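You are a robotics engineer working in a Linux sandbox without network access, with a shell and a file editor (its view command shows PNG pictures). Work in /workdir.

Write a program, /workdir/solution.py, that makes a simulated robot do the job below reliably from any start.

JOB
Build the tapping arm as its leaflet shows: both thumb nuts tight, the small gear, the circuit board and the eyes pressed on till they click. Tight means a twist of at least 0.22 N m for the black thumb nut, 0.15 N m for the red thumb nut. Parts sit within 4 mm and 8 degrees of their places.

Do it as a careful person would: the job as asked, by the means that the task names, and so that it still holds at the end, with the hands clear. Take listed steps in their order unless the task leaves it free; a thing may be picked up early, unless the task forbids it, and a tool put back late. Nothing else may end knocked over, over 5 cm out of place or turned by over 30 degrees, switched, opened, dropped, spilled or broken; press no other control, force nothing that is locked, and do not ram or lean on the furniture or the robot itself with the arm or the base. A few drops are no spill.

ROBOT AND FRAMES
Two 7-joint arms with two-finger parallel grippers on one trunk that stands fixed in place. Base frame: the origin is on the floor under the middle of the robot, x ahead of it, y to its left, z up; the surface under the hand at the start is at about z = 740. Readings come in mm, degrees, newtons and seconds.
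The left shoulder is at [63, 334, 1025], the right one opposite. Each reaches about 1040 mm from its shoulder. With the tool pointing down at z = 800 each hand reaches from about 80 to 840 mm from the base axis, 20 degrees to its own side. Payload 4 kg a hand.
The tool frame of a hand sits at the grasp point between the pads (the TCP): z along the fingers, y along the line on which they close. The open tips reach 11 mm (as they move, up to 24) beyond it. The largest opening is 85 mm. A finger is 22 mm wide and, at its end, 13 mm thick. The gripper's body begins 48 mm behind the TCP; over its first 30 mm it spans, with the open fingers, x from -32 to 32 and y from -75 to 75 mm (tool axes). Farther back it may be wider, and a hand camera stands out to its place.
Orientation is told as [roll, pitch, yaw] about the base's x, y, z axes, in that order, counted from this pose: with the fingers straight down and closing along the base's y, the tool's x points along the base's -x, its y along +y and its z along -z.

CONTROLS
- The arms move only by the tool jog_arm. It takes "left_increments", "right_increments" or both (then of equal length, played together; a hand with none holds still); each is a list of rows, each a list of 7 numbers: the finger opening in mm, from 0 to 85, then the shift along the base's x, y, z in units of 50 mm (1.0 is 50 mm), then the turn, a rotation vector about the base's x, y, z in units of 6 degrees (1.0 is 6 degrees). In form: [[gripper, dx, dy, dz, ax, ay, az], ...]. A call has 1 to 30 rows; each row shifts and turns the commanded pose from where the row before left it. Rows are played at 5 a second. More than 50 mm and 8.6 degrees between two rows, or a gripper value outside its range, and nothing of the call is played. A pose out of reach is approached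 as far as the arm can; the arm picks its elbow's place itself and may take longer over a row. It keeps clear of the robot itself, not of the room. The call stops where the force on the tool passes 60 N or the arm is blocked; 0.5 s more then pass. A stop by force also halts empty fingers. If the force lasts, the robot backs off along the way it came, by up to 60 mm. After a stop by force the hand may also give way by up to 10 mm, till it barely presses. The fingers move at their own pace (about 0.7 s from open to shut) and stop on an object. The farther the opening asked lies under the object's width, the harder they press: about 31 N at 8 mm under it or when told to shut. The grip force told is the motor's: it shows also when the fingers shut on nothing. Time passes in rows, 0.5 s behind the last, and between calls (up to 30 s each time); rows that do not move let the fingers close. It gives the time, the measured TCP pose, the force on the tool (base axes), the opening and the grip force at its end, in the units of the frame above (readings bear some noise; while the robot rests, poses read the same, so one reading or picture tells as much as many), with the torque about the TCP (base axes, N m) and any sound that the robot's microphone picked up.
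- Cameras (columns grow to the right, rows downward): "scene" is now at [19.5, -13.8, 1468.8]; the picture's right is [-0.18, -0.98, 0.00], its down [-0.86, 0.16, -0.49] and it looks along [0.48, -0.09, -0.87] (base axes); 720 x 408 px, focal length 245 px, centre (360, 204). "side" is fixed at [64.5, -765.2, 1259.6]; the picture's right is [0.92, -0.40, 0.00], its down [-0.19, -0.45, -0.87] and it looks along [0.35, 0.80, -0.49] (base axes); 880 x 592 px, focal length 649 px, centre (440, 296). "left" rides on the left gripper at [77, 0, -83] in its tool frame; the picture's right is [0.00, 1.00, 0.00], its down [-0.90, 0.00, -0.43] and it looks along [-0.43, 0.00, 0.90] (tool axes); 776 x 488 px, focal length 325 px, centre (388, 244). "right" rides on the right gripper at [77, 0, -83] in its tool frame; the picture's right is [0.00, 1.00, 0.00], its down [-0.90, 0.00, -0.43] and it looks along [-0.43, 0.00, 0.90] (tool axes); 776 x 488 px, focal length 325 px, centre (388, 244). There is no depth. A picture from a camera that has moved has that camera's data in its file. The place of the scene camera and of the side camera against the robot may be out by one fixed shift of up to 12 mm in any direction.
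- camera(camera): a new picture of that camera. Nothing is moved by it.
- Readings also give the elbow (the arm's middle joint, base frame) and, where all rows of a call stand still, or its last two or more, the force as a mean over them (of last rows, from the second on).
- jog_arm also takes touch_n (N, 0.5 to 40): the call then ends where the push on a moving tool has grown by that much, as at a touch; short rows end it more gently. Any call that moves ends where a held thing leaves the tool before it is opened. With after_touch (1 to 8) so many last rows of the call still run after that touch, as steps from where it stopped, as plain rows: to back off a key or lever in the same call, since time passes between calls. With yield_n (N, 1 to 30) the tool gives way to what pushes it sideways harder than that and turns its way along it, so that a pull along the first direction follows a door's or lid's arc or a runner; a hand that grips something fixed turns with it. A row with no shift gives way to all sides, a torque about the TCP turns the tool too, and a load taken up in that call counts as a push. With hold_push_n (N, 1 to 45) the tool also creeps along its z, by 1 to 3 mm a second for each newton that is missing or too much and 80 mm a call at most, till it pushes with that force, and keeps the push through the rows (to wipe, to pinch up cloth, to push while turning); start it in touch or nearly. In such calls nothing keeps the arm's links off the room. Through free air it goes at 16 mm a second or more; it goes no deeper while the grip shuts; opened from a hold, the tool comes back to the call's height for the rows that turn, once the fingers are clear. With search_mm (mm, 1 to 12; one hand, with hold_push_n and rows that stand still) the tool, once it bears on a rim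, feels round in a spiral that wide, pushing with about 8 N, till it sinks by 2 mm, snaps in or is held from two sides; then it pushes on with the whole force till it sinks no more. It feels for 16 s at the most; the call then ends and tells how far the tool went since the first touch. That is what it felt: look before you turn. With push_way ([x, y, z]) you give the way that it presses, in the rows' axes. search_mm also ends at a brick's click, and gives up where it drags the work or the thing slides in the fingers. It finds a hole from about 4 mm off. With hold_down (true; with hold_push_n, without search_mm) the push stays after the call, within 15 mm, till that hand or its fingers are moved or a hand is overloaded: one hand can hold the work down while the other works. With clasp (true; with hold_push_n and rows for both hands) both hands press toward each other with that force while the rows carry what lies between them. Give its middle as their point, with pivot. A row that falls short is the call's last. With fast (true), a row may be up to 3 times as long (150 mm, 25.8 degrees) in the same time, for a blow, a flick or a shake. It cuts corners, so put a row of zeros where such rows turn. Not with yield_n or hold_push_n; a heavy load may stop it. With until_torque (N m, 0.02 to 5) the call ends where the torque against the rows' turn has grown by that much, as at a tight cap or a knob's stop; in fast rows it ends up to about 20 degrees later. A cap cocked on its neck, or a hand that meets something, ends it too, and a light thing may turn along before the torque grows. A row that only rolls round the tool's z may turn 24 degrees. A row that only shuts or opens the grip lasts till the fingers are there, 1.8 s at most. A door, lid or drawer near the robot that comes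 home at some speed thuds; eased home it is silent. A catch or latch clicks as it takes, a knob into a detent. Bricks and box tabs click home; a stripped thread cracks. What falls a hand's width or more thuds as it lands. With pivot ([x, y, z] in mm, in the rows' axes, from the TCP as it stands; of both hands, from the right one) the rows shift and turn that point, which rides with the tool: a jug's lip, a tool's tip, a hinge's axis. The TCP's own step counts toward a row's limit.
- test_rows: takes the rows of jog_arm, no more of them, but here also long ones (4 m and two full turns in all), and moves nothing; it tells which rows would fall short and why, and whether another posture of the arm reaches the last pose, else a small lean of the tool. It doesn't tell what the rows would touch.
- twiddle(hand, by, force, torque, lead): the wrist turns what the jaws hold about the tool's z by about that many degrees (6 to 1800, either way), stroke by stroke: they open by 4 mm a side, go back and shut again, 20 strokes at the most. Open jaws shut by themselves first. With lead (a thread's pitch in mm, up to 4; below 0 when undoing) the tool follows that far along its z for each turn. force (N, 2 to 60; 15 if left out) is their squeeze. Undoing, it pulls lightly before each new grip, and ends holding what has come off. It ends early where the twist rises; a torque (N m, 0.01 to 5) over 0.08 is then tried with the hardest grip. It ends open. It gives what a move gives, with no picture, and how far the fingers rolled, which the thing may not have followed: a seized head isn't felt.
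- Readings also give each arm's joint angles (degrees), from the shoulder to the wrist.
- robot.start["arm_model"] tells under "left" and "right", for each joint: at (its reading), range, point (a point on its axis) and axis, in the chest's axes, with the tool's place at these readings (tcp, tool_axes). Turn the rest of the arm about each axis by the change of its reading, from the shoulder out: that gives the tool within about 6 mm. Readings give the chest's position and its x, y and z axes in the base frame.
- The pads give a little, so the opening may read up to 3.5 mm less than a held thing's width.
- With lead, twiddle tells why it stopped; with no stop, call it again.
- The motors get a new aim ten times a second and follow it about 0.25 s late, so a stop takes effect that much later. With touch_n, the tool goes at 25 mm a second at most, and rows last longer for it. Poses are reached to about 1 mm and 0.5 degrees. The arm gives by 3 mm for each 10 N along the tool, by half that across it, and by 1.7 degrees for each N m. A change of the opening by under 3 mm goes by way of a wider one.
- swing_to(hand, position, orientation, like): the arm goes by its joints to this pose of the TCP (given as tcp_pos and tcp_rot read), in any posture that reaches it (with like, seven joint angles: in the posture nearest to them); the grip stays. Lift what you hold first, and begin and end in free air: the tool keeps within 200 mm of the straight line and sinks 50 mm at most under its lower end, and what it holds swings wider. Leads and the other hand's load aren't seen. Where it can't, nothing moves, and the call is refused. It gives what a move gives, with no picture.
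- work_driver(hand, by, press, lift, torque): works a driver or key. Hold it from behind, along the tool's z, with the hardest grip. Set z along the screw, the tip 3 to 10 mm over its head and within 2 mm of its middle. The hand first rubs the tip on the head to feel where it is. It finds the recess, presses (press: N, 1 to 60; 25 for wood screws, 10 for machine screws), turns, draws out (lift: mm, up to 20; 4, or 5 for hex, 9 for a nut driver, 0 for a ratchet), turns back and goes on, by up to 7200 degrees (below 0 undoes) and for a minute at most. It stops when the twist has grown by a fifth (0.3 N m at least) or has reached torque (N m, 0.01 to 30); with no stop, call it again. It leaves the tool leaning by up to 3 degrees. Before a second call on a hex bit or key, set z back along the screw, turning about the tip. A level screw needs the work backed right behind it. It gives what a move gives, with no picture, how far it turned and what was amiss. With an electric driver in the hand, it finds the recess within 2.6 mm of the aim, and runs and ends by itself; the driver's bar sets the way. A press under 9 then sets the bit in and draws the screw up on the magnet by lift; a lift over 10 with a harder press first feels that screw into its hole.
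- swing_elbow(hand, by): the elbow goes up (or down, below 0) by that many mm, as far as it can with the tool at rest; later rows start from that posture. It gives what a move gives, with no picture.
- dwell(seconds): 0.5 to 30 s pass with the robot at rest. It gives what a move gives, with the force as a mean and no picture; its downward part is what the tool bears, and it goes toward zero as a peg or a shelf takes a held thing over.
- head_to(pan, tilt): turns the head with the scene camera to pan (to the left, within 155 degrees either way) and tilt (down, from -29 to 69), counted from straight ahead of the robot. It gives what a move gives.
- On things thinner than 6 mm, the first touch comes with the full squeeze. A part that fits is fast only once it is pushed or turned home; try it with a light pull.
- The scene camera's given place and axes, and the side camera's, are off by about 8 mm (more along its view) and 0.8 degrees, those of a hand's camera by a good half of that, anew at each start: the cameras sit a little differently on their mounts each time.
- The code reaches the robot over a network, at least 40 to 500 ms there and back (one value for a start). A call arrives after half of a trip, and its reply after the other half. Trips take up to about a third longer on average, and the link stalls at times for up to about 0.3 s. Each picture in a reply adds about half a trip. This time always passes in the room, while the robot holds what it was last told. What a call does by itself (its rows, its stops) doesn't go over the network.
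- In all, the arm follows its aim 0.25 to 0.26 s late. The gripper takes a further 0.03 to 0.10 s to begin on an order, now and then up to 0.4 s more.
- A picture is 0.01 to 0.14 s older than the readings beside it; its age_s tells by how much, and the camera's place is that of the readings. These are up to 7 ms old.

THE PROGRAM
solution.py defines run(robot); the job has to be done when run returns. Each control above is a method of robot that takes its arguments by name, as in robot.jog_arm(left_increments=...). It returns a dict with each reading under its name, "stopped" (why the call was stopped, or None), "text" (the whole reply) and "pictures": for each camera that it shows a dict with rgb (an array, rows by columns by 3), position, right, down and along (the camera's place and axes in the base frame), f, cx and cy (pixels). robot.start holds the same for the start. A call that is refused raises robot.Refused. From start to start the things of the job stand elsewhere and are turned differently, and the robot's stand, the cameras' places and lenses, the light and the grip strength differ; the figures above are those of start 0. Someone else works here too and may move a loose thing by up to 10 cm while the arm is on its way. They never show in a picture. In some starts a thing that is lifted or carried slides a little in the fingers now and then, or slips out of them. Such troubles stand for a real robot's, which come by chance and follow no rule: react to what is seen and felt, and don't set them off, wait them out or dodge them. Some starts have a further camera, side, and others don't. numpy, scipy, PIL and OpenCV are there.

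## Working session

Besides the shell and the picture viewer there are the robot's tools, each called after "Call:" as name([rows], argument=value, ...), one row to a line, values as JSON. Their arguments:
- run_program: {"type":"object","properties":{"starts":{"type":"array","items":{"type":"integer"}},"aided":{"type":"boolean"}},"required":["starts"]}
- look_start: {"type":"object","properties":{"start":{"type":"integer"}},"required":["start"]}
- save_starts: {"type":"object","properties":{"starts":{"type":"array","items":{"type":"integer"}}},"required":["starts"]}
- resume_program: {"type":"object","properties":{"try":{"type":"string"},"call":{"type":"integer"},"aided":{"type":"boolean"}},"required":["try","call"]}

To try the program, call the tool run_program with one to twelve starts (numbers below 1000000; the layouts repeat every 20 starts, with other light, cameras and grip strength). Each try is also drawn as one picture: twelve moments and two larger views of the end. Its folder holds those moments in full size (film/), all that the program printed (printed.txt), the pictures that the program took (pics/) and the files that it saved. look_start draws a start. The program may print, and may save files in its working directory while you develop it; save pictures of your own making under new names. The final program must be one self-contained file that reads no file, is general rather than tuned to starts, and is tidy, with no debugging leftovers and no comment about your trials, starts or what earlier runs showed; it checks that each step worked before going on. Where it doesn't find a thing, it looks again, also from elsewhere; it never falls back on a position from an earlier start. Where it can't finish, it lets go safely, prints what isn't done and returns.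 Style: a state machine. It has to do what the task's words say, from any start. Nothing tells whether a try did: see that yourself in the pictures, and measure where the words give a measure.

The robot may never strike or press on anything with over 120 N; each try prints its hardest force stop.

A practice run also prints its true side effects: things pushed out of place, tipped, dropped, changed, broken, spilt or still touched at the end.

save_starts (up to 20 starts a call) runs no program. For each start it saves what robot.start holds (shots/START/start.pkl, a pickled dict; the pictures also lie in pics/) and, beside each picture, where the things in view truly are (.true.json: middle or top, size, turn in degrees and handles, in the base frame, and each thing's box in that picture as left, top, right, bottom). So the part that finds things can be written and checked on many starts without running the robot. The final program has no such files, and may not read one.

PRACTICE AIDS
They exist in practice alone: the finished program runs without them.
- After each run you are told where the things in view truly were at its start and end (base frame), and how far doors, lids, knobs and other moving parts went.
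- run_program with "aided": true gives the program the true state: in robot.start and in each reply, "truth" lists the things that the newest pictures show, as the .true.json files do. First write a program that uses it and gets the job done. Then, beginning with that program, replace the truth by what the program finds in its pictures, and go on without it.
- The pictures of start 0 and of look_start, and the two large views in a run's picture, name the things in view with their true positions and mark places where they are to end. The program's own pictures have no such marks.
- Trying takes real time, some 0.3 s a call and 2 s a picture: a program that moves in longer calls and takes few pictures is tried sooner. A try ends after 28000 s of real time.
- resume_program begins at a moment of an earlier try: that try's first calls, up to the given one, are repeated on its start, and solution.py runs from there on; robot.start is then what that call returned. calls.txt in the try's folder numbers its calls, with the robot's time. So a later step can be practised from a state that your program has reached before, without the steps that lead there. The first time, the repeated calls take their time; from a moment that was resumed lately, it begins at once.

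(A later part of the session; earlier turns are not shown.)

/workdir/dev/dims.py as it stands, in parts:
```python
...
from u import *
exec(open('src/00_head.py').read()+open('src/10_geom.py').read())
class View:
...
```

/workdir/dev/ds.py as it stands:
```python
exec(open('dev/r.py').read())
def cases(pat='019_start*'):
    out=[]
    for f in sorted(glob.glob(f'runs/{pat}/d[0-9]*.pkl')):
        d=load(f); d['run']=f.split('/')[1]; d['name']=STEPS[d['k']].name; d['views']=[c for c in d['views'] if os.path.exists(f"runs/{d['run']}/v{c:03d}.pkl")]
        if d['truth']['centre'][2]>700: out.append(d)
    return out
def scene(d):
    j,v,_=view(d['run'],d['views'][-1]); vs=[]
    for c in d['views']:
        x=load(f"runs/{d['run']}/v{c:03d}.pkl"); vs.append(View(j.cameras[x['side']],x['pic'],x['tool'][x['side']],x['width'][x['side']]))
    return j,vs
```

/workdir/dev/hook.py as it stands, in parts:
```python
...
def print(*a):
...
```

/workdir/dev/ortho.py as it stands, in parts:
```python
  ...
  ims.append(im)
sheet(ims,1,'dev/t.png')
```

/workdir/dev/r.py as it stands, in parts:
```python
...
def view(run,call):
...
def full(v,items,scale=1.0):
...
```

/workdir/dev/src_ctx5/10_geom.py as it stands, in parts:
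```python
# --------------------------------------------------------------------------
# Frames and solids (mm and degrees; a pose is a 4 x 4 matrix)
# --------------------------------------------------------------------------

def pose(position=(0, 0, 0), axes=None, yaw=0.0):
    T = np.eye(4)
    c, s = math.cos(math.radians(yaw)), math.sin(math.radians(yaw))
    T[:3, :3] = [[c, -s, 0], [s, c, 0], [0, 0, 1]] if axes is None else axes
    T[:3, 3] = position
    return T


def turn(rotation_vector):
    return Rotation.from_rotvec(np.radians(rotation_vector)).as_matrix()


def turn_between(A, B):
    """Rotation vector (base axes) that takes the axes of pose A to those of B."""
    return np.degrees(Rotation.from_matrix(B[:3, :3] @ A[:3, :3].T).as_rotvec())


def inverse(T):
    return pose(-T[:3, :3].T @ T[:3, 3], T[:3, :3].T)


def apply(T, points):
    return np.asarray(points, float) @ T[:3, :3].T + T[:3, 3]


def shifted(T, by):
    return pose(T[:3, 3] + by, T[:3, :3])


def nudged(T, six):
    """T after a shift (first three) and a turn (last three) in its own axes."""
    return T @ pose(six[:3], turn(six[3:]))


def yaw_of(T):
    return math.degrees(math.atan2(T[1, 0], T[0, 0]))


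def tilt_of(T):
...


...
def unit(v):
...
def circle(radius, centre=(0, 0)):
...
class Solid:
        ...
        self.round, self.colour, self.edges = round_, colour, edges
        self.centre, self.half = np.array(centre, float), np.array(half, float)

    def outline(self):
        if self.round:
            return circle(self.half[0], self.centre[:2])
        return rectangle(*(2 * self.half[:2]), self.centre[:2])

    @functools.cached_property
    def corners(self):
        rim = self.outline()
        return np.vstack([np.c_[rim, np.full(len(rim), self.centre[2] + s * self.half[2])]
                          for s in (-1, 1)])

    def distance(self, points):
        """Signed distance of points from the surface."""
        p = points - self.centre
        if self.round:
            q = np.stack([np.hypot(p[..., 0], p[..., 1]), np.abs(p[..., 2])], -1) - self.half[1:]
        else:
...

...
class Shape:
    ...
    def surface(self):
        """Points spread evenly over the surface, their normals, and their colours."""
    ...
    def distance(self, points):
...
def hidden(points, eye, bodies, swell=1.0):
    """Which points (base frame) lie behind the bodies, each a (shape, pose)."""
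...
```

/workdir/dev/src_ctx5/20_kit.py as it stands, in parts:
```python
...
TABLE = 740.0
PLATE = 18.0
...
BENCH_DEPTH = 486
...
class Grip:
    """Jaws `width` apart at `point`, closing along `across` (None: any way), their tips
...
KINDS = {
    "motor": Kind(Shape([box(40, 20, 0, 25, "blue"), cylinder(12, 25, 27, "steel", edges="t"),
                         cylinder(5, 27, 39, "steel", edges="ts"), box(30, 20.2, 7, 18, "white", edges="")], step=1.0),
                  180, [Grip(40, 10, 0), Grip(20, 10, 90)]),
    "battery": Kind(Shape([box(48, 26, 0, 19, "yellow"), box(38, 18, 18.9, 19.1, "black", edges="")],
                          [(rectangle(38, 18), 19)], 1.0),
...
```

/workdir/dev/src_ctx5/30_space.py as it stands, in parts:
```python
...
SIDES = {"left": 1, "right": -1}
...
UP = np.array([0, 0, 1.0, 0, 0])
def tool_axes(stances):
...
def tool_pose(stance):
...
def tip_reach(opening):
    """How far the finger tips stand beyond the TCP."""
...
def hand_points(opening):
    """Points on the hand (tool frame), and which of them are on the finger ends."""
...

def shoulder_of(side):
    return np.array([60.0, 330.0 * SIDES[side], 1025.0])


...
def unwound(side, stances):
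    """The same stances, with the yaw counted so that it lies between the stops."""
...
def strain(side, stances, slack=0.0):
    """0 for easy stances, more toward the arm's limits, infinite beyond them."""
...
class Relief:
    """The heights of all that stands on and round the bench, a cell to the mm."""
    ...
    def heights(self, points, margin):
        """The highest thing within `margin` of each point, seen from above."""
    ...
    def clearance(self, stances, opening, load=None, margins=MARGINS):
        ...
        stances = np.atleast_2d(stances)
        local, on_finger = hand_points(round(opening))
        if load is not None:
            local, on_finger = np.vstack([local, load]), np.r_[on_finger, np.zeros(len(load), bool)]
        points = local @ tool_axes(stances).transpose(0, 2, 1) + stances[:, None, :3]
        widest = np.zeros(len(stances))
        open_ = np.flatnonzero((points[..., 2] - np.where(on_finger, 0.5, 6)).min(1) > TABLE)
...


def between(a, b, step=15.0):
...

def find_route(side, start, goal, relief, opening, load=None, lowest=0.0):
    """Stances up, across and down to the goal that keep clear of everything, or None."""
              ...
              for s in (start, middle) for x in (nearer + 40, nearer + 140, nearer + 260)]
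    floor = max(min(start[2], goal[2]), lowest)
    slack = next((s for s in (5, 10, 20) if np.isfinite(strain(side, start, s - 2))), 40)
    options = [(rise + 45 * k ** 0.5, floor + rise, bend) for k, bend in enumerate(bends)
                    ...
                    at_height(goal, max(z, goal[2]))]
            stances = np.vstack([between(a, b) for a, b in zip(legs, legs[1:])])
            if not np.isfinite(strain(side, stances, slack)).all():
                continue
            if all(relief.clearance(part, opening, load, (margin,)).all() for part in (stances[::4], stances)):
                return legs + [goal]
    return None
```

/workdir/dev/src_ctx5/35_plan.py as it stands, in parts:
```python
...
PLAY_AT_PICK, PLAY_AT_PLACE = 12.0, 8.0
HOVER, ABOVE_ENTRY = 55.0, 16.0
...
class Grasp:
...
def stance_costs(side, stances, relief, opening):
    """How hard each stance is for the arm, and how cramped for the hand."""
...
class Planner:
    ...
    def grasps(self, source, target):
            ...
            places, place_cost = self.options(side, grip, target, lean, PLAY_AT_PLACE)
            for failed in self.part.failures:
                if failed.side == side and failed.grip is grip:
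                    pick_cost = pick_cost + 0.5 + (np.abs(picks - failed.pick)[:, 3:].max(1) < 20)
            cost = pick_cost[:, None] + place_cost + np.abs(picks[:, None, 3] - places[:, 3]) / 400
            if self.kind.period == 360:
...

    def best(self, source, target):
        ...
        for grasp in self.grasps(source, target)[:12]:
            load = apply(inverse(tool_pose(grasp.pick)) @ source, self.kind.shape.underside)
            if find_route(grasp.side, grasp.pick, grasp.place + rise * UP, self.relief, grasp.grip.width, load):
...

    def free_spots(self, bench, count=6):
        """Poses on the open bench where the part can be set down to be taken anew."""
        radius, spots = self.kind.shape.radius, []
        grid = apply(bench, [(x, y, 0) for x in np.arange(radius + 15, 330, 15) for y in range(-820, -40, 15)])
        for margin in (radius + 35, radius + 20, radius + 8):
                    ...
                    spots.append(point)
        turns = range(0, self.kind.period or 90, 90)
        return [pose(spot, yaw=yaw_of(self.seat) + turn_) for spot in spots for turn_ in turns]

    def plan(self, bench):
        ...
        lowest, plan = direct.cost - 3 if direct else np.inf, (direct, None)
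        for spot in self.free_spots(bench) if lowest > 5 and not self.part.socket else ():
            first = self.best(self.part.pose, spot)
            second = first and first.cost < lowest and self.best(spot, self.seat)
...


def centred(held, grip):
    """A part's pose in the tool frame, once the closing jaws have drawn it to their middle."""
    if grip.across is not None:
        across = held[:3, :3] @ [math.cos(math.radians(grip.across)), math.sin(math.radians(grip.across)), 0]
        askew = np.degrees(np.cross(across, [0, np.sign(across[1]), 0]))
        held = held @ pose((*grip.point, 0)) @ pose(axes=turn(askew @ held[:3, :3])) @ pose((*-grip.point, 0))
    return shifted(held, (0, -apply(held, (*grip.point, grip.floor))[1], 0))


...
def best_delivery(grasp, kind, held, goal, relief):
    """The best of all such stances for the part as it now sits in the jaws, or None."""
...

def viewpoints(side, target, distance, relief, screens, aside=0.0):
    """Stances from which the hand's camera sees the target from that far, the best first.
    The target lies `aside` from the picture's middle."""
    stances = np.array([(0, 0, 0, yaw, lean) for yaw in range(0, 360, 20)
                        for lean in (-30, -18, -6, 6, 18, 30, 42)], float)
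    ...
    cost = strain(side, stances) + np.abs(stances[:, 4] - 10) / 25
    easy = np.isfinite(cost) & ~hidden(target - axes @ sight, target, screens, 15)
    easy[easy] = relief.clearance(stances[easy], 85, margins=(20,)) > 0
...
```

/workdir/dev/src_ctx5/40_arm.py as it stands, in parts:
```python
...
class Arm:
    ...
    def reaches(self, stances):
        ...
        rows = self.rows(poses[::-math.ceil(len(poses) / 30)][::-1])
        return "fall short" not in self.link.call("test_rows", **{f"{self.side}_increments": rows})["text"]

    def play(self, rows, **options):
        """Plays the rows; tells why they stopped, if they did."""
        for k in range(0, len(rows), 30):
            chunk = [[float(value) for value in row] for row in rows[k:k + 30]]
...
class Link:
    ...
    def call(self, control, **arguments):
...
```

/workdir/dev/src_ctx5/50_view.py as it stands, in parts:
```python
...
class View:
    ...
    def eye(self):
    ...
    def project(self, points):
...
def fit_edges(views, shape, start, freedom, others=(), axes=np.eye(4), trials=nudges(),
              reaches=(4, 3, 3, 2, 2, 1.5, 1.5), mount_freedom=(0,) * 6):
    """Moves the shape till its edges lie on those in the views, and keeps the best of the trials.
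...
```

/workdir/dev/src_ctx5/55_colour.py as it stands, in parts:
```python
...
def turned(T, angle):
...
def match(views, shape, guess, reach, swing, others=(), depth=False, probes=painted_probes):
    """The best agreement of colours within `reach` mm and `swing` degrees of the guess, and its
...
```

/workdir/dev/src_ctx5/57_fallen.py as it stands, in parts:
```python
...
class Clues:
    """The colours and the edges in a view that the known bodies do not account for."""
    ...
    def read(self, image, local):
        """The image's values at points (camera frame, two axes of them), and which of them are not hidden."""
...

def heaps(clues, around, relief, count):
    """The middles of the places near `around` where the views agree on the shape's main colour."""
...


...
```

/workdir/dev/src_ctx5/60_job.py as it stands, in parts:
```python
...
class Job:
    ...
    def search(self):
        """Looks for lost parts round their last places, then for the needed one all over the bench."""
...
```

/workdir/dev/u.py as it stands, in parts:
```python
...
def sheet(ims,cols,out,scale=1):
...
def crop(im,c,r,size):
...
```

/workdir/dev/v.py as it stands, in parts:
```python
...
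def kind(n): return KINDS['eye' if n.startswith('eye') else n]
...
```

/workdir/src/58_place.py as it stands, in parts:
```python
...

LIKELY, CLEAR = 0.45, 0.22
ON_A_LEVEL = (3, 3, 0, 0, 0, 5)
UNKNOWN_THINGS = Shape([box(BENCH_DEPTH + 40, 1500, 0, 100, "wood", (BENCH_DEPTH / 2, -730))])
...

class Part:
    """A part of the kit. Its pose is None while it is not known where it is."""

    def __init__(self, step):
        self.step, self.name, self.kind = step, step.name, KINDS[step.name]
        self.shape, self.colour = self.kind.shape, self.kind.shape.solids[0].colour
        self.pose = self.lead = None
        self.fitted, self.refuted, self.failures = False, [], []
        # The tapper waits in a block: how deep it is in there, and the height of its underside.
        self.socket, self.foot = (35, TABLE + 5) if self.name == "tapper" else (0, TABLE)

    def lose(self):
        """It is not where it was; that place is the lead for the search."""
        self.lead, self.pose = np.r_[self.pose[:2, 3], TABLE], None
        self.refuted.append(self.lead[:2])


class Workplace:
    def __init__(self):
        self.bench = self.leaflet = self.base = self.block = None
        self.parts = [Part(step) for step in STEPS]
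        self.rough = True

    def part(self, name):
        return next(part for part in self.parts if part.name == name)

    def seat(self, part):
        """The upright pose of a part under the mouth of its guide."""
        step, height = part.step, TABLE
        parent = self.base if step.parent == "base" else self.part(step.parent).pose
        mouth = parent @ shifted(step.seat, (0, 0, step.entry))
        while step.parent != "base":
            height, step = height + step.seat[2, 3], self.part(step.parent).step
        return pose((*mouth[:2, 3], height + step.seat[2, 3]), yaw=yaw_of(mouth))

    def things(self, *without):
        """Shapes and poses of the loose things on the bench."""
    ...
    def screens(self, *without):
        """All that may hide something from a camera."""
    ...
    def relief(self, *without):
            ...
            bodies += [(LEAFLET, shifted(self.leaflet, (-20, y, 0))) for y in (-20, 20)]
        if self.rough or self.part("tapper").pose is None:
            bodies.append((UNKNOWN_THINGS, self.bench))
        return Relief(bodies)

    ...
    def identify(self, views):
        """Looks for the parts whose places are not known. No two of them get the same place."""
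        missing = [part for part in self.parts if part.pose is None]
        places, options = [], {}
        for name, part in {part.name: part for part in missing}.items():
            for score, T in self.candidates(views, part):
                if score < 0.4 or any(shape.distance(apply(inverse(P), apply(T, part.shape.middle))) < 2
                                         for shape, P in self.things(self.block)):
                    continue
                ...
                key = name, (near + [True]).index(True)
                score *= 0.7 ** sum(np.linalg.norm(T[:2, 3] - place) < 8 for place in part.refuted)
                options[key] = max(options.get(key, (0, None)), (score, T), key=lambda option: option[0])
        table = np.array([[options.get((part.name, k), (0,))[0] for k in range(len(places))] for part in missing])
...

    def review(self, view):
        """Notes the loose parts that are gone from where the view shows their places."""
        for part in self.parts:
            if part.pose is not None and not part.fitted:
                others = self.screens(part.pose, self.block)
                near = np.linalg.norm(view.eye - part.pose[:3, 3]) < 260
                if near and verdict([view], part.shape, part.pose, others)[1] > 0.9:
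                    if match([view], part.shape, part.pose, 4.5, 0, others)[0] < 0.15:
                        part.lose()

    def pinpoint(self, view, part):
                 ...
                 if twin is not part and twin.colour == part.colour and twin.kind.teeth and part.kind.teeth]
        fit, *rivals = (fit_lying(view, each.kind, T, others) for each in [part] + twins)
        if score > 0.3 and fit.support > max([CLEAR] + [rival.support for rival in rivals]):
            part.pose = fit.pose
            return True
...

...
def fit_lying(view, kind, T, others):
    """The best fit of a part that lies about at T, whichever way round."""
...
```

```bash
cd /workdir && python - <<'E'
def edit(f,*pairs):
    s=open(f).read()
    for a,b in pairs:
        assert s.count(a)==1,(f,s.count(a),a[:70])
        s=s.replace(a,b)
    open(f,'w').write(s)

edit('src/30_space.py',
('''        local, on_finger = hand_points(round(opening))
        if load is not None:
            local, on_finger = np.vstack([local, load]), np.r_[on_finger, np.zeros(len(load), bool)]
        points = local @ tool_axes(stances).transpose(0, 2, 1) + stances[:, None, :3]
''','''        points, on_finger = points_at(stances, opening, load)
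'''),
('''def shoulder_of(side):''','''def points_at(stances, opening, load):
    """The like in the base frame for each stance, with the points of what the hand holds."""
    local, on_finger = hand_points(round(opening))
    if load is not None:
        local, on_finger = np.vstack([local, load]), np.r_[on_finger, np.zeros(len(load), bool)]
    return local @ tool_axes(stances).transpose(0, 2, 1) + stances[:, None, :3], on_finger


def shoulder_of(side):'''),
('''def find_route(side, start, goal, relief, opening, load=None, lowest=0.0):''','''def kept_low(stances, relief, opening, load):
    """The same way, but with the load no higher above what is under it than is safe."""
    points, _ = points_at(stances, opening, load)
    room = (points[..., 2] - np.maximum(relief.heights(points, 20), TABLE)).min(1) - 16
    z, steps = stances[:, 2] - np.r_[np.maximum(room[:-1], 0), 0], np.arange(len(stances))
    z = np.minimum(stances[:, 2], (z - 24 * np.abs(steps[:, None] - steps)).max(1))
    return np.c_[stances[:, :2], z, stances[:, 3:]]


def find_route(side, start, goal, relief, opening, load=None):'''),
('''    floor = max(min(start[2], goal[2]), lowest)
''','''    floor = min(start[2], goal[2])
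'''),
('''            stances = np.vstack([between(a, b) for a, b in zip(legs, legs[1:])])
''','''            stances = np.vstack([legs[:1]] + [between(a, b)[1:] for a, b in zip(legs, legs[1:])])
'''),
('''                return legs + [goal]
''','''                low = None if load is None else kept_low(stances, relief, opening, load)
                return [*(low if low is not None and np.isfinite(strain(side, low, slack)).all() else legs), goal]
'''))

edit('src/10_geom.py',
('''    @functools.cached_property
    def underside(self):
        """Points all over the bottom of each solid."""
        grid = np.mgrid[self.low[0]:self.high[0]:4, self.low[1]:self.high[1]:4].reshape(2, -1).T
        layers = [(s, np.c_[grid, np.full(len(grid), s.centre[2] - s.half[2])]) for s in self.solids]
        return np.vstack([self.corners[::2]] + [points[s.distance(points) < 0.1] for s, points in layers])
''','''    @functools.cached_property
    def bulk(self):
        """Points all over the shape, and closely over the bottom of each solid."""
        grid = np.mgrid[self.low[0]:self.high[0]:4, self.low[1]:self.high[1]:4].reshape(2, -1).T
        layers = [(s, np.c_[grid, np.full(len(grid), s.centre[2] - s.half[2])]) for s in self.solids]
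        return np.vstack([self.corners, self.surface[0]] + [points[s.distance(points) < 0.1] for s, points in layers])
'''))

edit('src/35_plan.py',
('''self.kind.shape.underside)''','''self.kind.shape.bulk)'''),
('''    def free_spots(self, bench, count=6):
        """Poses on the open bench where the part can be set down to be taken anew."""
        radius, spots = self.kind.shape.radius, []
''','''    def free_spots(self, bench, radius, count):
        """Places on the open bench where the part can be set down to be taken anew."""
        spots = []
'''),
('''        turns = range(0, self.kind.period or 90, 90)
        return [pose(spot, yaw=yaw_of(self.seat) + turn_) for spot in spots for turn_ in turns]
''','''        return spots
'''),
('''        for spot in self.free_spots(bench) if lowest > 5 and not self.part.socket else ():
''','''        points = self.free_spots(bench, self.kind.shape.radius, 6) if lowest > 5 and not self.part.socket else ()
        for point, turn_ in itertools.product(points, range(0, self.kind.period or 90, 90)):
            spot = pose(point, yaw=yaw_of(self.seat) + turn_)
'''),
('''    if grip.across is not None:
        across = held[:3, :3] @ [math.cos(math.radians(grip.across)), math.sin(math.radians(grip.across)), 0]
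        askew = np.degrees(np.cross(across, [0, np.sign(across[1]), 0]))
        held = held @ pose((*grip.point, 0)) @ pose(axes=turn(askew @ held[:3, :3])) @ pose((*-grip.point, 0))
    return shifted(held, (0, -apply(held, (*grip.point, grip.floor))[1], 0))
''','''    pinch = np.r_[grip.point, grip.floor]
    if grip.across is not None:
        across = held[:3, :3] @ pose(yaw=grip.across)[:3, 0]
        askew = np.degrees(np.cross(across, [0, np.sign(across[1]), 0]))
        held = held @ pose(pinch, turn(askew @ held[:3, :3])) @ pose(-pinch)
    return shifted(held, (0, -apply(held, pinch)[1], 0))
'''),
('''            for failed in self.part.failures:
                if failed.side == side and failed.grip is grip:
                    pick_cost = pick_cost + 0.5 + (np.abs(picks - failed.pick)[:, 3:].max(1) < 20)
''','''            for failed in self.part.failures:
                if failed.side == side and failed.grip is grip:
                    pick_cost = pick_cost + 0.5 + (np.abs(picks - failed.pick)[:, 3:].max(1) < 20)
'''),
('''# --------------------------------------------------------------------------
# Choosing where to look from''','''# --------------------------------------------------------------------------
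# Getting hold of a part that lies askew, and setting it right
# --------------------------------------------------------------------------

WIDE_LEANS = np.arange(-32, 57, 8)


def pinches(shape, T):
    """Where level jaws can pinch the part at T: the grip, the hand's yaw, and what that costs."""
    points, bearings = apply(T, shape.bulk), np.degrees(np.arctan2(T[1, :3], T[0, :3]))
    for solid in (solid for solid in shape.solids if solid.half.min() > 2.9):
        yaws = bearings[2] + np.arange(0, 360, 30) if solid.round else bearings[:, None] + [0, 90, 180, 270]
        for yaw in np.unique(np.round(yaws / 3) * 3 % 360):
            axes = pose(yaw=yaw)[:3, :3]
            way = axes[:, 1] @ T[:3, :3]
            square = np.abs([*np.repeat(np.hypot(*way[:2]), 2), way[2]] if solid.round else way)
            slant, across = math.degrees(math.acos(min(square.max(), 1))), math.degrees(math.atan2(way[1], way[0]))
            across = None if square.argmax() == 2 else across if solid.round else 90 * round(across / 90)
            offsets = [(0, -0.6 * half, 0.6 * half) if share < square.max() and half > 10 else (0,)
                       for share, half in zip(square, solid.half)]
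            for offset in itertools.product(*offsets) if slant < 35 else ():
                local = (points - apply(T, solid.centre + offset)) @ axes
                ends = np.percentile(local[(np.abs(local[:, 0]) < 12) & (local[:, 2] > -10), 1], (0, 100))
                width, point = np.ptp(ends), solid.centre + offset + way * ends.mean()
                if width < min(2 * solid.half[square.argmax()] + 10, 72):
                    cost = slant / 10 + np.linalg.norm(point - shape.surface[0].mean(0)) / 30 + 8 / width
                    yield Grip(width, point[2], across, point[:2], firm=False), yaw, cost


class Rescuer(Planner):
    """Plans how a part that lies anyhow gets to a free spot, as upright as can be. The tapper
    cannot stand there: it goes straight to its seat, or is laid down in a handier way."""

    def tilts(self, up):
        """How far the part is from upright, by the upward share of its axis."""
        return np.degrees(np.arccos(np.clip(np.abs(up) if self.kind.two_sided else up, -1, 1)))

    def picks(self, relief):
        """Grasps still without a place, the most promising first. `relief` holds the part too."""
        T, found = self.part.pose, []
        lean, bite, aside = np.array(list(itertools.product(WIDE_LEANS, (10, 6, 3), (0, 7, -7))), float).T
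        for (grip, yaw, hold), side in itertools.product(pinches(self.kind.shape, T), SIDES):
            stances = np.c_[np.tile([*apply(T, (*grip.point, grip.floor)), yaw], (len(lean), 1)), lean]
            back = np.c_[aside, 0 * aside, tip_reach(grip.width) - bite]
            stances[:, :3] -= (tool_axes(stances) @ back[..., None])[..., 0]
            stances, up = unwound(side, stances), T[:3, 2] @ pose(yaw=yaw)[:3, :3]
            cost = hold + stance_costs(side, stances, relief, grip.width + PLAY_AT_PICK - 2)
            cost += np.abs(lean) / 40 + (10 - bite) ** 2 / 40 + np.abs(aside) / 12
            for failed in self.part.failures:
                cost += 2 * (np.abs(stances - failed.pick).max(1) < 20)
            turns = np.radians(WIDE_LEANS - lean[:, None])
            hope = self.tilts(up[2] * np.cos(turns) - up[0] * np.sin(turns)).min(1) / 12
            best = cost.reshape(len(WIDE_LEANS), -1).argmin(1) + np.flatnonzero((bite == 10) & (aside == 0))
            found += [(cost[k] + hope[k], Grasp(cost[k], side, grip, stances[k], stances[k]))
                      for k in best if np.isfinite(cost[k])]
        return [grasp for _, grasp in sorted(found, key=lambda option: option[0])]

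    def put_down(self, grasp, held, points):
        """The grasp with the best stance in which to let go of the part over one of the points."""
        choices = itertools.product(points, (0, 5, 11), range(0, 360, 30), range(-40, 65, 4))
        stances = np.array([(*point[:2], TABLE + drop, yaw, lean) for point, drop, yaw, lean in choices], float)
        axes, cost = tool_axes(stances), (stances[:, 2] - TABLE) / 6 + np.abs(stances[:, 4]) / 60
        corners, up = apply(held, self.kind.shape.corners) @ axes.transpose(0, 2, 1), axes @ held[:3, 2]
        stances[:, :3] -= np.c_[corners[..., :2].mean(1), corners[..., 2].min(1)]
        stances, tilt = unwound(grasp.side, stances), self.tilts(up[:, 2])
        cost += np.abs(tilt - 87) / 6 + 6 if self.part.name == "tapper" else tilt / 12
        cost += (tilt > 25) * (1 + up[:, 0]) + np.abs(stances[:, 3] - grasp.pick[3]) / 200 + strain(grasp.side, stances)
        for some in np.array_split(np.argsort(cost), 12):
            cost[some] += stance_costs(grasp.side, stances[some], self.relief, grasp.grip.width + PLAY_AT_PICK)
            if np.isfinite(cost[some].min()):
                break
        best = some[cost[some].argmin()]
        return dataclasses.replace(grasp, cost=grasp.cost + cost[best], place=stances[best])

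    def plans(self, bench, relief):
        """Grasps, the best first, each with its spot (None for the seat) and its route there."""
        shape, found = self.kind.shape, []
        points = self.free_spots(bench, np.linalg.norm(shape.high - shape.low) / 2 + 15, 4)
        for grasp in self.picks(relief)[:80]:
            held = centred(inverse(tool_pose(grasp.pick)) @ self.part.pose, grasp.grip)
            if self.part.name == "tapper" and grasp.grip.floor > 70 and abs(held[1, 2]) < 0.02:
                place = best_delivery(grasp, self.kind, held, self.seat, self.relief)
                if place is not None:
                    found.append((dataclasses.replace(grasp, cost=grasp.cost + abs(place[4]) / 30, place=place), held, None))
            if sum(spot is not None for *_, spot in found) < 12 and points:
                grasp = self.put_down(grasp, held, points)
                found += [(grasp, held, tool_pose(grasp.place) @ held)] if np.isfinite(grasp.cost) else []
        for grasp, held, spot in sorted(found, key=lambda plan: plan[0].cost):
            goal = grasp.place + (ABOVE_ENTRY + (self.part.step.entry if spot is None else 0)) * UP
            route = find_route(grasp.side, grasp.pick, goal, self.relief, grasp.grip.width, apply(held, shape.bulk))
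            if route:
                yield grasp, spot, route + [grasp.place]


# --------------------------------------------------------------------------
# Choosing where to look from'''),
('''def viewpoints(side, target, distance, relief, screens, aside=0.0):
    """Stances from which the hand's camera sees the target from that far, the best first.
    The target lies `aside` from the picture's middle."""
''','''def viewpoints(side, target, distance, relief, screens, aside=0.0, eyes=()):
    """Stances from which the hand's camera sees the target from that far, the best first. The target
    lies `aside` from the picture's middle, and is seen from other sides than from those `eyes`."""
'''),
('''    easy = np.isfinite(cost) & ~hidden(''','''    for eye in eyes:
        cost += 5 * np.exp(-2.3 * np.linalg.norm(unit(target - eye) - axes @ unit(sight), axis=1))
    easy = np.isfinite(cost) & ~hidden('''))

edit('src/40_arm.py',
('''        return "fall short" not in self.link.call("test_rows", **{f"{self.side}_increments": rows})["text"]
''','''        try:
            return "fall short" not in self.link.call("test_rows", **{f"{self.side}_increments": rows})["text"]
        except self.link.robot.Refused:
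            return False
'''))

s=open('src/57_fallen.py').read()
s=s[:s.index('def heaps(')]+'''class Hunt:
    """The search of several views for one shape among the known bodies."""

    chance = np.random.default_rng(0)

    def __init__(self, views, shape, bodies, bench, relief):
        self.shape, self.bench, self.relief = shape, bench, relief
        self.clues = [Clues(view, shape, bodies, bench) for view in views]

    def heaps(self, around, reach, count):
        """The middles of the places near `around` where the views agree on the shape's main colour."""
        steps, size = np.arange(-reach, reach + 1, 4.0), np.linalg.norm(self.shape.high - self.shape.low) / 2
        plan = np.stack(np.meshgrid(around[0] + steps, around[1] + steps), -1).reshape(-1, 2)
        grid = np.stack([np.c_[plan, np.full(len(plan), z)] for z in TABLE + np.arange(5, 112, 5)])
        votes = np.prod([each.votes(grid) + 0.15 for each in self.clues], 0) ** (1 / len(self.clues)) - 0.15
        votes[grid[..., 2] > np.maximum(self.relief.heights(grid, 20), TABLE) + min(size, 45)] = 0
        votes[:, (np.abs(plan - self.bench[:2, 3] - (BENCH_DEPTH / 2, -440)) > (BENCH_DEPTH / 2, 440)).any(1)] = 0
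        grid, votes, found = grid[votes > 0.05], votes[votes > 0.05], []
        while len(found) < count and len(votes):
            middle = peak = grid[votes.argmax()]
            for _ in range(4):
                near = np.linalg.norm(grid - middle, axis=1) < size
                middle = np.average(grid[near], 0, votes[near] ** 4)
            found.append((votes.max(), middle))
            keep = ~near & (np.linalg.norm(grid - peak, axis=1) > size)
            grid, votes = grid[keep], votes[keep]
        return [middle for strength, middle in found if strength > 0.3 * found[0][0]]

    def merits(self, poses, blur=1.5):
        """How well each pose suits the views, less for one that floats or is sunk into bench or plate."""
        points = np.vstack([self.shape.corners[::3], self.shape.surface[0][::5]])
        points = points @ poses[:, :3, :3].transpose(0, 2, 1) + poses[:, None, :3, 3]
        sunk = (np.clip(self.relief.heights(points, 0), TABLE, TABLE + PLATE) - points[..., 2]).max(1)
        afloat = (points[..., 2] - np.maximum(self.relief.heights(points, 3), TABLE)).min(1)
        middle = np.median(points[:, 0], 0)
        found = [each.merits(poses, np.linalg.norm(each.view.eye - middle), blur) for each in self.clues]
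        return [1, 2.5] @ np.mean(found, 0) - 0.05 * (np.clip(sunk - 1, 0, 10) + np.maximum(afloat - 1.5, 0))

    def scattered(self, middle):
        """Random poses that have the shape's main colour about at the middle."""
        chance, count = self.chance, 2400
        tilts = chance.choice([0, 0, 90, 180], count) + chance.normal(size=count) * chance.choice([4, 20, 45], count)
        spins, poses = chance.uniform(0, 360, (2, count)), np.tile(np.eye(4), (count, 1, 1))
        poses[:, :3, :3] = Rotation.from_euler("zyz", np.c_[spins[0], tilts, spins[1]], degrees=True).as_matrix()
        poses[:, :3, 3] = middle + self.stride * chance.normal(size=(count, 3)) - poses[:, :3, :3] @ self.pivot
        return poses

    @property
    def pivot(self):
        points, _, colours = self.shape.surface
        return points[colours == self.shape.solids[0].colour].mean(0)

    @property
    def stride(self):
        return (2 + self.shape.radius / 12) * np.array([1, 1, 1.6])

    def improved(self, poses, spread=1.0):
        """The best merit and pose that come of these by ever smaller random steps, of which ever fewer are kept."""
        scores, pivot = self.merits(poses, 3), self.pivot
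        for spread, kept in zip(np.geomspace(spread, 0.1, 18), np.geomspace(120, 12, 18).astype(int)):
            poses = poses[np.argsort(-scores)[:kept]].repeat(14, 0)
            tries = spread * self.chance.normal(size=(len(poses), 6)) * (self.chance.random((len(poses), 6)) < 0.5)
            tries[::14] = 0
            places = poses[:, :3] @ [*pivot, 1] + self.stride * tries[:, :3]
            poses[:, :3, :3] = turn(14 * tries[:, 3:]) @ poses[:, :3, :3]
            poses[:, :3, 3] = places - poses[:, :3, :3] @ pivot
            scores = self.merits(poses, 3 if spread > 0.3 else 1.5)
            best = scores.reshape(-1, 14).argmax(1) + np.arange(0, len(poses), 14)
            poses, scores = poses[best], scores[best]
        return scores.max(), poses[scores.argmax()]
'''
open('src/57_fallen.py','w').write(s)
E
grep -n "underside" src/*.py
```

```text
src/10_geom.py:136:    """Solids plus marks: level outlines (holes, labels, teeth) as (outline, z), on the underside for z = 0."""
src/20_kit.py:50:    `floor` above the part's underside and moved `aside` along the pads. A grip that is
src/58_place.py:21:        # The tapper waits in a block: how deep it is in there, and the height of its underside.
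src/60_job.py:61:        load = apply(self.held, self.part.shape.underside) if loaded else None
```

```bash
cd /workdir && cat > dev/ed.py <<'E'
def edit(f,*pairs):
    s=open(f).read()
    for a,b in pairs:
        assert s.count(a)==1,(f,s.count(a),a[:70])
        s=s.replace(a,b)
    open(f,'w').write(s)
def between(f,a,b,new):
    s=open(f).read(); assert s.count(a)==1,(f,s.count(a),a); i=s.index(a); j=s.index(b,i+1) if b else len(s)
    open(f,'w').write(s[:i]+new+s[j:])
E
python - <<'E'
exec(open('dev/ed.py').read())
f='src/58_place.py'
between(f,'class Part:','class Workplace:','''class Part:
    """A part of the kit. Its pose is None while it is not known where it is."""

    def __init__(self, step):
        self.step, self.name, self.kind = step, step.name, KINDS[step.name]
        self.shape, self.colour = self.kind.shape, self.kind.shape.solids[0].colour
        self.pose = self.lead = None
        self.refuted, self.failures = [], []
        # Whether it may lie anyhow; whether it has clicked or is tight; whether it is done with.
        self.askew = self.fastened = self.fitted = False

    @property
    def socket(self):
        """How deep it stands in its block."""
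        return 35 if self.name == "tapper" and not self.askew else 0

    @property
    def foot(self):
        return TABLE + (5 if self.socket else 0)

    def lose(self, fallen=False):
        """It is not where it was; that place is the lead for the search."""
        self.lead, self.pose, self.fitted = apply(self.pose, self.shape.middle), None, False
        self.lead[2] = min(self.lead[2], TABLE + 20)
        self.refuted += [] if fallen else [self.lead[:2]]
        self.askew |= fallen or len(self.refuted) > 2

    def trust(self, T):
        """Less for a place where it has been sought in vain."""
        return 0.7 ** sum(np.linalg.norm(apply(T, self.shape.middle)[:2] - place) < 8 for place in self.refuted)


''')
edit(f,
('''        if self.rough or self.part("tapper").pose is None:
''','''        if self.rough or any(part.pose is None and (part.askew or part.socket) for part in self.parts):
'''),
('''        missing = [part for part in self.parts if part.pose is None]
''','''        missing = [part for part in self.parts if part.pose is None and not part.askew]
'''),
('''                score *= 0.7 ** sum(np.linalg.norm(T[:2, 3] - place) < 8 for place in part.refuted)
''','''                score *= part.trust(T)
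'''),
('''                if score < 0.4 or any(shape.distance(apply(inverse(P), apply(T, part.shape.middle))) < 2
                                         for shape, P''','''                if score < 0.4 or any(shape.distance(apply(inverse(P), apply(T, part.shape.middle))) < 2
                                      for shape, P'''),
('''            if part.pose is not None and not part.fitted:
                others''','''            if part.pose is not None and not part.fitted and not part.askew:
                others'''),
('''                    if match([view], part.shape, part.pose, 4.5, 0, others)[0] < 0.15:
                        part.lose()
''','''                    if (match([view], part.shape, part.pose, 4.5, 0, others)[0] < 0.15
                            and fit_lying(view, part.kind, part.pose, others).support < SHARP):
                        part.lose()
'''),
('''        fit, *rivals = (fit_lying(view, each.kind, T, others) for each in [part] + twins)
        if score > 0.3 and fit.support > max([CLEAR] + [rival.support for rival in rivals]):
''','''        fit, *rivals = (fit_lying(view, each.kind, T if score > 0.3 else part.pose, others) for each in [part] + twins)
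        if fit.support > max([CLEAR if score > 0.3 else SHARP] + [rival.support for rival in rivals]):
'''),
('''LIKELY, CLEAR = 0.45, 0.22
''','''LIKELY = 0.45  # The agreement of colours from which a thing counts as found
CLEAR, SHARP = 0.22, 0.38  # The share of its edges that has to show with its colours, and without them
'''),
('''    def review(self, view):''','''    def locate(self, views, part, around, reach):
        """Gives a part that may lie anyhow its likeliest pose within reach of a place, and tells its merit."""
        part.pose = None
        hunt = Hunt(views, part.shape, self.screens(), self.bench, Relief(self.things()))
        found = [hunt.improved(hunt.scattered(middle)) for middle in hunt.heaps(around, reach, 3)]
        if self.has_seat(part) and np.linalg.norm(self.seat(part)[:2, 3] - around[:2]) < reach:
            found.append(hunt.improved(np.array([shifted(self.seat(part), (0, 0, z)) for z in part.step.rest]), 0.3))
        merit, part.pose = max(found, key=lambda option: option[0] * part.trust(option[1]), default=(0, None))
        return merit

    def settle(self, views, part):
        """Sees whether the part so found is at its seat or stands upright on the bench or the plate."""
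        shape, T, others = part.shape, part.pose, self.screens(part.pose)
        if part.kind.two_sided and T[2, 2] < 0:
            part.pose = T = T @ pose(2 * shape.middle * [0, 0, 1], turn([180, 0, 0]))
        if self.has_seat(part) and (part.fastened or not (part.step.clicks or part.step.thread)):
            seat = self.seat(part)
            angle, period = yaw_of(T) - yaw_of(seat), part.kind.period
            seat = turned(seat, period * round(angle / period) if period else angle)
            if np.linalg.norm(apply(seat, shape.corners) - apply(T, shape.corners), axis=1).max() < 3 + shape.radius / 15:
                part.pose, part.fitted, part.askew = seat, True, False
                return
        relief, middle = Relief(self.things(T)), apply(T, shape.middle)
        for level in (TABLE, TABLE + PLATE) if tilt_of(T) < 14 and part.name != "tapper" else ():
            flat = pose((*middle[:2], level), yaw=yaw_of(T)) @ pose(-shape.middle * [1, 1, 0])
            ground = np.maximum(relief.heights(apply(flat, shape.bulk), 0), TABLE)
            if abs(middle[2] - shape.middle[2] - level) < 6 and np.abs(ground - level).max() < 1:
                free, lying = (fit_edges(views, shape, start, freedom, others, pose(shape.middle))
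                               for start, freedom in ((T, (1, 1, 1, 3, 3, 3)), (flat, ON_A_LEVEL)))
                if lying.support > 0.85 * free.support:
                    part.pose, part.askew = lying.pose, False

    def review(self, view):'''),
('''    def seat(self, part):
''','''    def has_seat(self, part):
        return all(other.fitted for other in self.parts[:self.parts.index(part)])

    def seat(self, part):
'''))
E
cat > dev/t40.py <<'E'
exec(open('dev/ds.py').read())
C=cases(os.environ.get('DS','019_start*')); ims=[]; a=sys.argv[1:]
_i=Hunt.improved; F=[]
def _imp(self,*a):
    r=_i(self,*a); F.append(r); return r
Hunt.improved=_imp
for i in (range(int(a[0][1]),len(C),2) if a[0][0]=='h' else map(int,a)):
    d=C[i]; j,vs=scene(d); vs=vs[1:] if len(vs)>3 else vs; P=j.place; part=P.parts[d['k']]; kind=part.kind; sh=kind.shape; c=np.array(d['truth']['centre'],float); t0=time.time(); F.clear()
    part.askew=True; part.refuted=[]
    m=P.locate(vs,part,c+[11,7,0],200)
    if part.pose is None: print(i,d['name'],'nothing'); continue
    P.settle(vs,part); T=part.pose; e=apply(T,sh.middle)-c; tt=d['truth'].get('tilt',0); te=abs(tilt_of(T)-tt)
    if kind.two_sided: te=min(te,abs(180-tilt_of(T)-tt))
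    false=[x for x,U in F if np.linalg.norm(apply(U,sh.middle)-c)>25]
    print(i,d['name'],e,f"t{tilt_of(T):.0f}/{tt} m{m:.2f} f{max(false,default=0):.2f}",'SEAT' if part.fitted else '' if part.askew else 'UP','BAD' if np.linalg.norm(e*[1,1,.6])>3.5 or te>12 else '',flush=True)
E
(python dev/t40.py h0 > /tmp/h0.txt 2>&1 &) ; timeout 560 python dev/t40.py h1 > /tmp/h1.txt 2>&1; cat /tmp/h0.txt /tmp/h1.txt | sort -n | sed 's/  */ /g' | paste - -
```

```text
0 battery [ 0.3 0.7 -0.5] t9/9 m2.20 f0.39 	1 motor [-0.6 -0.5 0.3] t57/57 m1.88 f0.00 
2 board [ 0.4 0. -0. ] t0/0 m3.09 f0.00 UP 	3 small gear [ 3.9 -4.5 0. ] t88/90 m1.44 f0.00 BAD
4 spacer [ 0.5 -0.1 0.5] t0/180 m2.41 f0.00 UP 	5 big gear [-0.1 -0.1 0. ] t24/25 m1.92 f0.00 
6 upper arm [-0.6 -0.5 -0.9] t18/16 m2.56 f0.00 	7 ring [-0.2 0.4 0.5] t0/0 m2.91 f0.00 UP 
8 black nut [10.4 -2.4 5. ] t24/90 m1.49 f1.32 BAD	9 forearm [ 0.4 -0.7 -0.8] t13/13 m2.59 f0.78 
10 tapper [-1.7 -3.4 -4.9] t54/46 m1.60 f1.14 BAD	11 tapper [-4.1 -2.5 -1. ] t12/4 m0.67 f0.09 BAD
12 black nut [0.3 0.6 0.4] t4/0 m2.13 f1.63 	13 forearm [-0.5 -0.3 0.7] t90/90 m1.76 f0.00 
14 battery [ 0.8 -0.2 10.6] t168/180 m1.75 f-0.34 BAD	15 board [ 0.1 0.6 -1.1] t1/0 m2.89 f0.00 
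16 small gear [0.3 0.6 0.9] t89/90 m1.90 f0.00 	17 big gear [-16.2 3.1 0.4] t80/74 m1.48 f0.61 BAD
18 upper arm [ 0.4 -1. 0.8] t22/22 m2.62 f1.59 	19 ring [-0.1 -0.2 0.5] t0/180 m3.19 f2.30 UP 
20 black nut [20.2 64.6 8.8] t70/180 m1.53 f1.53 BAD	21 forearm [-0.4 -0. -0.8] t23/23 m2.09 f0.50 
22 tapper [ 0.2 0.5 -0.4] t90/87 m2.87 f0.00 	23 big gear [0.5 0.4 0. ] t0/0 m2.18 f0.00 UP 
24 upper arm [ 0.3 0.1 -2.7] t22/21 m2.44 f1.52 	25 black nut [-0.1 -0.1 -1.6] t14/13 m2.30 f1.65 
26 forearm [-0.2 0.5 0.7] t17/18 m2.44 f0.00 	27 tapper [12.4 13.5 -3.8] t132/26 m1.23 f0.00 BAD
28 battery [ 0.3 -0. 0.5] t0/0 m2.85 f0.29 UP 	29 board [-0.3 0.2 -0. ] t0/0 m3.08 f0.00 UP 
30 small gear [-0.1 -0.3 0.5] t0/180 m1.71 f0.00 UP 	31 spacer [ 0.1 -0.5 0.8] t1/0 m1.66 f0.77 
32 big gear [-0.3 -0.4 -0.2] t2/0 m2.15 f0.00 	33 upper arm [21.5 -1.4 10.2] t65/116 m2.39 f1.57 BAD
34 ring [-0.1 0.4 -0.4] t61/63 m2.85 f0.00 	35 black nut [ 0.4 -0.2 0. ] t0/180 m2.51 f1.41 UP 
36 forearm [0.3 0. 0. ] t0/0 m2.57 f0.53 UP 	37 tapper [-0.3 -1. 0.7] t89/87 m2.71 f2.18 
38 tapper [0.7 0.9 2. ] t92/87 m2.69 f0.03 	39 battery [-0.6 -1.3 0.5] t98/90 m2.39 f0.46 
40 motor [ 0. 0.1 -0.6] t96/90 m2.30 f0.00 	41 board [0.4 0.1 0.2] t176/180 m3.08 f0.00 
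42 small gear [ -7.7 0.9 -15.2] t86/0 m1.07 f0.00 BAD	43 spacer [0.1 0.2 1.5] t2/0 m1.54 f0.00 
44 upper arm [ 0.5 -0. 0.5] t27/29 m2.60 f0.00 	45 ring [-0. -0.4 0.5] t0/180 m3.11 f2.06 UP 
46 black nut [-0.5 0.5 0.6] t2/0 m2.77 f1.31 	47 forearm [-0.4 0.1 0. ] t0/0 m2.69 f0.27 UP 
48 tapper [0.9 1.1 0.9] t90/87 m2.94 f1.91 	49 battery [-0.1 0.4 -1.2] t20/19 m2.34 f0.40 
50 motor [-0.4 0.4 0.5] t0/0 m2.26 f0.00 UP 	51 board [-1. 1. 1.5] t172/168 m2.70 f0.00 
52 small gear [0.3 0.2 0.5] t0/0 m1.60 f0.00 UP 	53 spacer [-0.2 0. 0.2] t89/90 m2.96 f0.00 
54 big gear [ 0.1 0.7 -0.4] t12/14 m2.09 f0.00 	55 upper arm [0.5 1.4 0.3] t0/0 m2.41 f0.00 
56 ring [-0.3 0.1 0.5] t0/0 m3.21 f1.73 UP 	57 black nut [-0.8 0.6 -0.2] t20/162 m2.23 f1.24 
58 tapper [ 1.5 0.3 -1.2] t49/44 m1.99 f0.21 	59 eye [-0.7 -0.7 -0.2] t84/86 m2.11 f0.21 
60 eye [-0.4 -0.4 0.7] t83/86 m2.07 f0.00 	
```

```bash
cd /workdir && python - <<'E'
exec(open('dev/ed.py').read())
f='src/57_fallen.py'
between(f,'    def merits(self, poses, blur=1.5):',None,'''    def gaps(self, poses):
        """How far the shape in each pose floats above all else, and how deep it is sunk into bench or plate."""
        points = np.vstack([self.shape.corners[::3], self.shape.surface[0][::5]])
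        points = points @ poses[:, :3, :3].transpose(0, 2, 1) + poses[:, None, :3, 3]
        return ((points[..., 2] - np.maximum(self.relief.heights(points, 2), TABLE)).min(1),
                (np.clip(self.relief.heights(points, 0), TABLE, TABLE + PLATE) - points[..., 2]).max(1))

    def merits(self, poses, blur):
        """How well each pose suits the views, and the weight of things."""
        middle, (afloat, sunk) = np.median(poses[:, :3, 3], 0), self.gaps(poses)
        found = [each.merits(poses, np.linalg.norm(each.view.eye - middle), blur) for each in self.clues]
        return [1, 2.5] @ np.mean(found, 0) - 0.05 * (np.clip(sunk - 1, 0, 10) + np.maximum(afloat - 1.5, 0))

    def scattered(self, middle):
        """Random poses that have the shape's main colour about at the middle; most of them rest on something."""
        chance, count = self.chance, 3600
        tilts = chance.choice([0, 0, 90, 90, 180], count) + chance.normal(size=count) * chance.choice([2, 20, 45], count)
        spins = chance.uniform(0, 360, (2, count))
        spins[1, ::2] -= spins[1, ::2] % 90
        poses = np.tile(np.eye(4), (count, 1, 1))
        poses[:, :3, :3] = Rotation.from_euler("ZYZ", np.c_[spins[0], tilts, spins[1]], degrees=True).as_matrix()
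        poses[:, :3, 3] = middle + self.stride * chance.normal(size=(count, 3)) - poses[:, :3, :3] @ self.pivot
        afloat, sunk = self.gaps(poses)
        poses[:, 2, 3] += (np.maximum(sunk, 0) - np.maximum(afloat, 0)) * (chance.random(count) < 0.7)
        return poses

    def improved(self, poses, spread=1.0):
        """The best merit and pose that come of these by ever smaller random steps, and by turning
        them over, while ever fewer of them are kept."""
        scores, turnovers = self.merits(poses, 3), turn(np.vstack([180 * np.eye(3), [[90, 0, 0], [-90, 0, 0]]]))
        for k, (spread, kept) in enumerate(zip(np.geomspace(spread, 0.1, 20), np.geomspace(140, 12, 20).astype(int))):
            poses = poses[np.argsort(-scores)[:kept], None].repeat(14, 1)
            tries = spread * self.chance.normal(size=(len(poses), 14, 6)) * (self.chance.random((len(poses), 14, 6)) < 0.5)
            tries[:, :6 if k % 4 == 3 else 1] = 0
            places = poses[..., :3, :] @ [*self.pivot, 1] + self.stride * tries[..., :3]
            axes = turn(14 * tries[..., 3:].reshape(-1, 3)).reshape(-1, 14, 3, 3) @ poses[..., :3, :3]
            if k % 4 == 3:
                axes[:, 1:6] = axes[:, 1:6] @ turnovers
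            poses[..., :3, :3], poses[..., :3, 3] = axes, places - axes @ self.pivot
            scores = self.merits(poses.reshape(-1, 4, 4), 3 if spread > 0.3 else 1.5).reshape(-1, 14)
            poses, scores = poses[np.arange(len(poses)), scores.argmax(1)], scores.max(1)
        return scores.max(), poses[scores.argmax()]
''')
edit(f,('''        self.clues = [Clues(view, shape, bodies, bench) for view in views]
''','''        self.clues = [Clues(view, shape, bodies, bench) for view in views]
        points, _, colours = shape.surface
        self.pivot = points[colours == shape.solids[0].colour].mean(0)
        self.stride = (2 + shape.radius / 12) * np.array([1, 1, 1.6])
'''))
E
cat > dev/par.sh <<'E'
#!/bin/bash
# par.sh script a b : two halves in parallel
python $1 $2 > /tmp/h0.txt 2>&1 &
python $1 $3 > /tmp/h1.txt 2>&1; wait; cat /tmp/h0.txt /tmp/h1.txt | sort -n | sed 's/  */ /g'
E
chmod +x dev/par.sh; time dev/par.sh dev/t40.py "3 8 10 11 14 17 39" "20 27 33 42 31 32 46 55"
```

```text
3 small gear [ 3.1 -4.5 -0.5] t88/90 m1.45 f0.00 BAD
8 black nut [10. -2.2 6.7] t27/90 m1.54 f1.42 BAD
10 tapper [ 0.1 -1.6 1.5] t47/46 m2.36 f1.12 
11 tapper [-4.9 -3. -1. ] t12/4 m0.62 f0.17 BAD
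14 battery [ 0. 0.7 10.5] t167/180 m1.70 f-0.34 BAD
17 big gear [-15.1 2.9 0.6] t79/74 m1.47 f0.61 BAD
20 black nut [19.5 64.4 9. ] t70/180 m1.55 f1.55 BAD
27 tapper [ 0.6 0.3 -0.1] t25/26 m1.71 f0.11 
31 spacer [ 0.1 -0.4 -0. ] t0/0 m1.64 f0.81 
32 big gear [-0.2 -0.6 -0.5] t1/0 m2.12 f0.00 
33 upper arm [-0.8 0.7 -0.8] t115/116 m2.72 f0.00 
39 battery [0.2 0.1 0.2] t90/90 m2.44 f0.49 
42 small gear [ -7.1 1.8 -15.5] t87/0 m1.10 f0.00 BAD
46 black nut [-0.5 0.1 -0.1] t1/0 m2.78 f1.35 
55 upper arm [-0.6 0.9 2.3] t1/0 m2.38 f1.15 
real	2m16.753s
user	4m12.680s
sys	0m15.329s
```

```bash
cd /workdir && cat > dev/t46.py <<'E'
exec(open('dev/ds.py').read())
C=cases(os.environ.get('DS','019_start*')); ims=[]
for i in map(int,sys.argv[1:]):
    d=C[i]; j,vs=scene(d); vs=(vs[1:] if len(vs)>3 else vs)[:2]; c=np.array(d['truth']['centre'],float); sh=KINDS[d['name']].shape
    for v in vs:
        q=v.project(c); im=crop(gam(v.rgb),q,max(55,sh.radius*2.6),230); cv2.putText(im,str(i),(4,14),0,.5,(255,255,0)); cv2.circle(im,(115,115),2,(0,255,255),-1); ims.append(im)
sheet(ims,7,'dev/t.png')
E
python dev/t46.py 3 8 11 14 17 20 42
```

```text
(no output)
```

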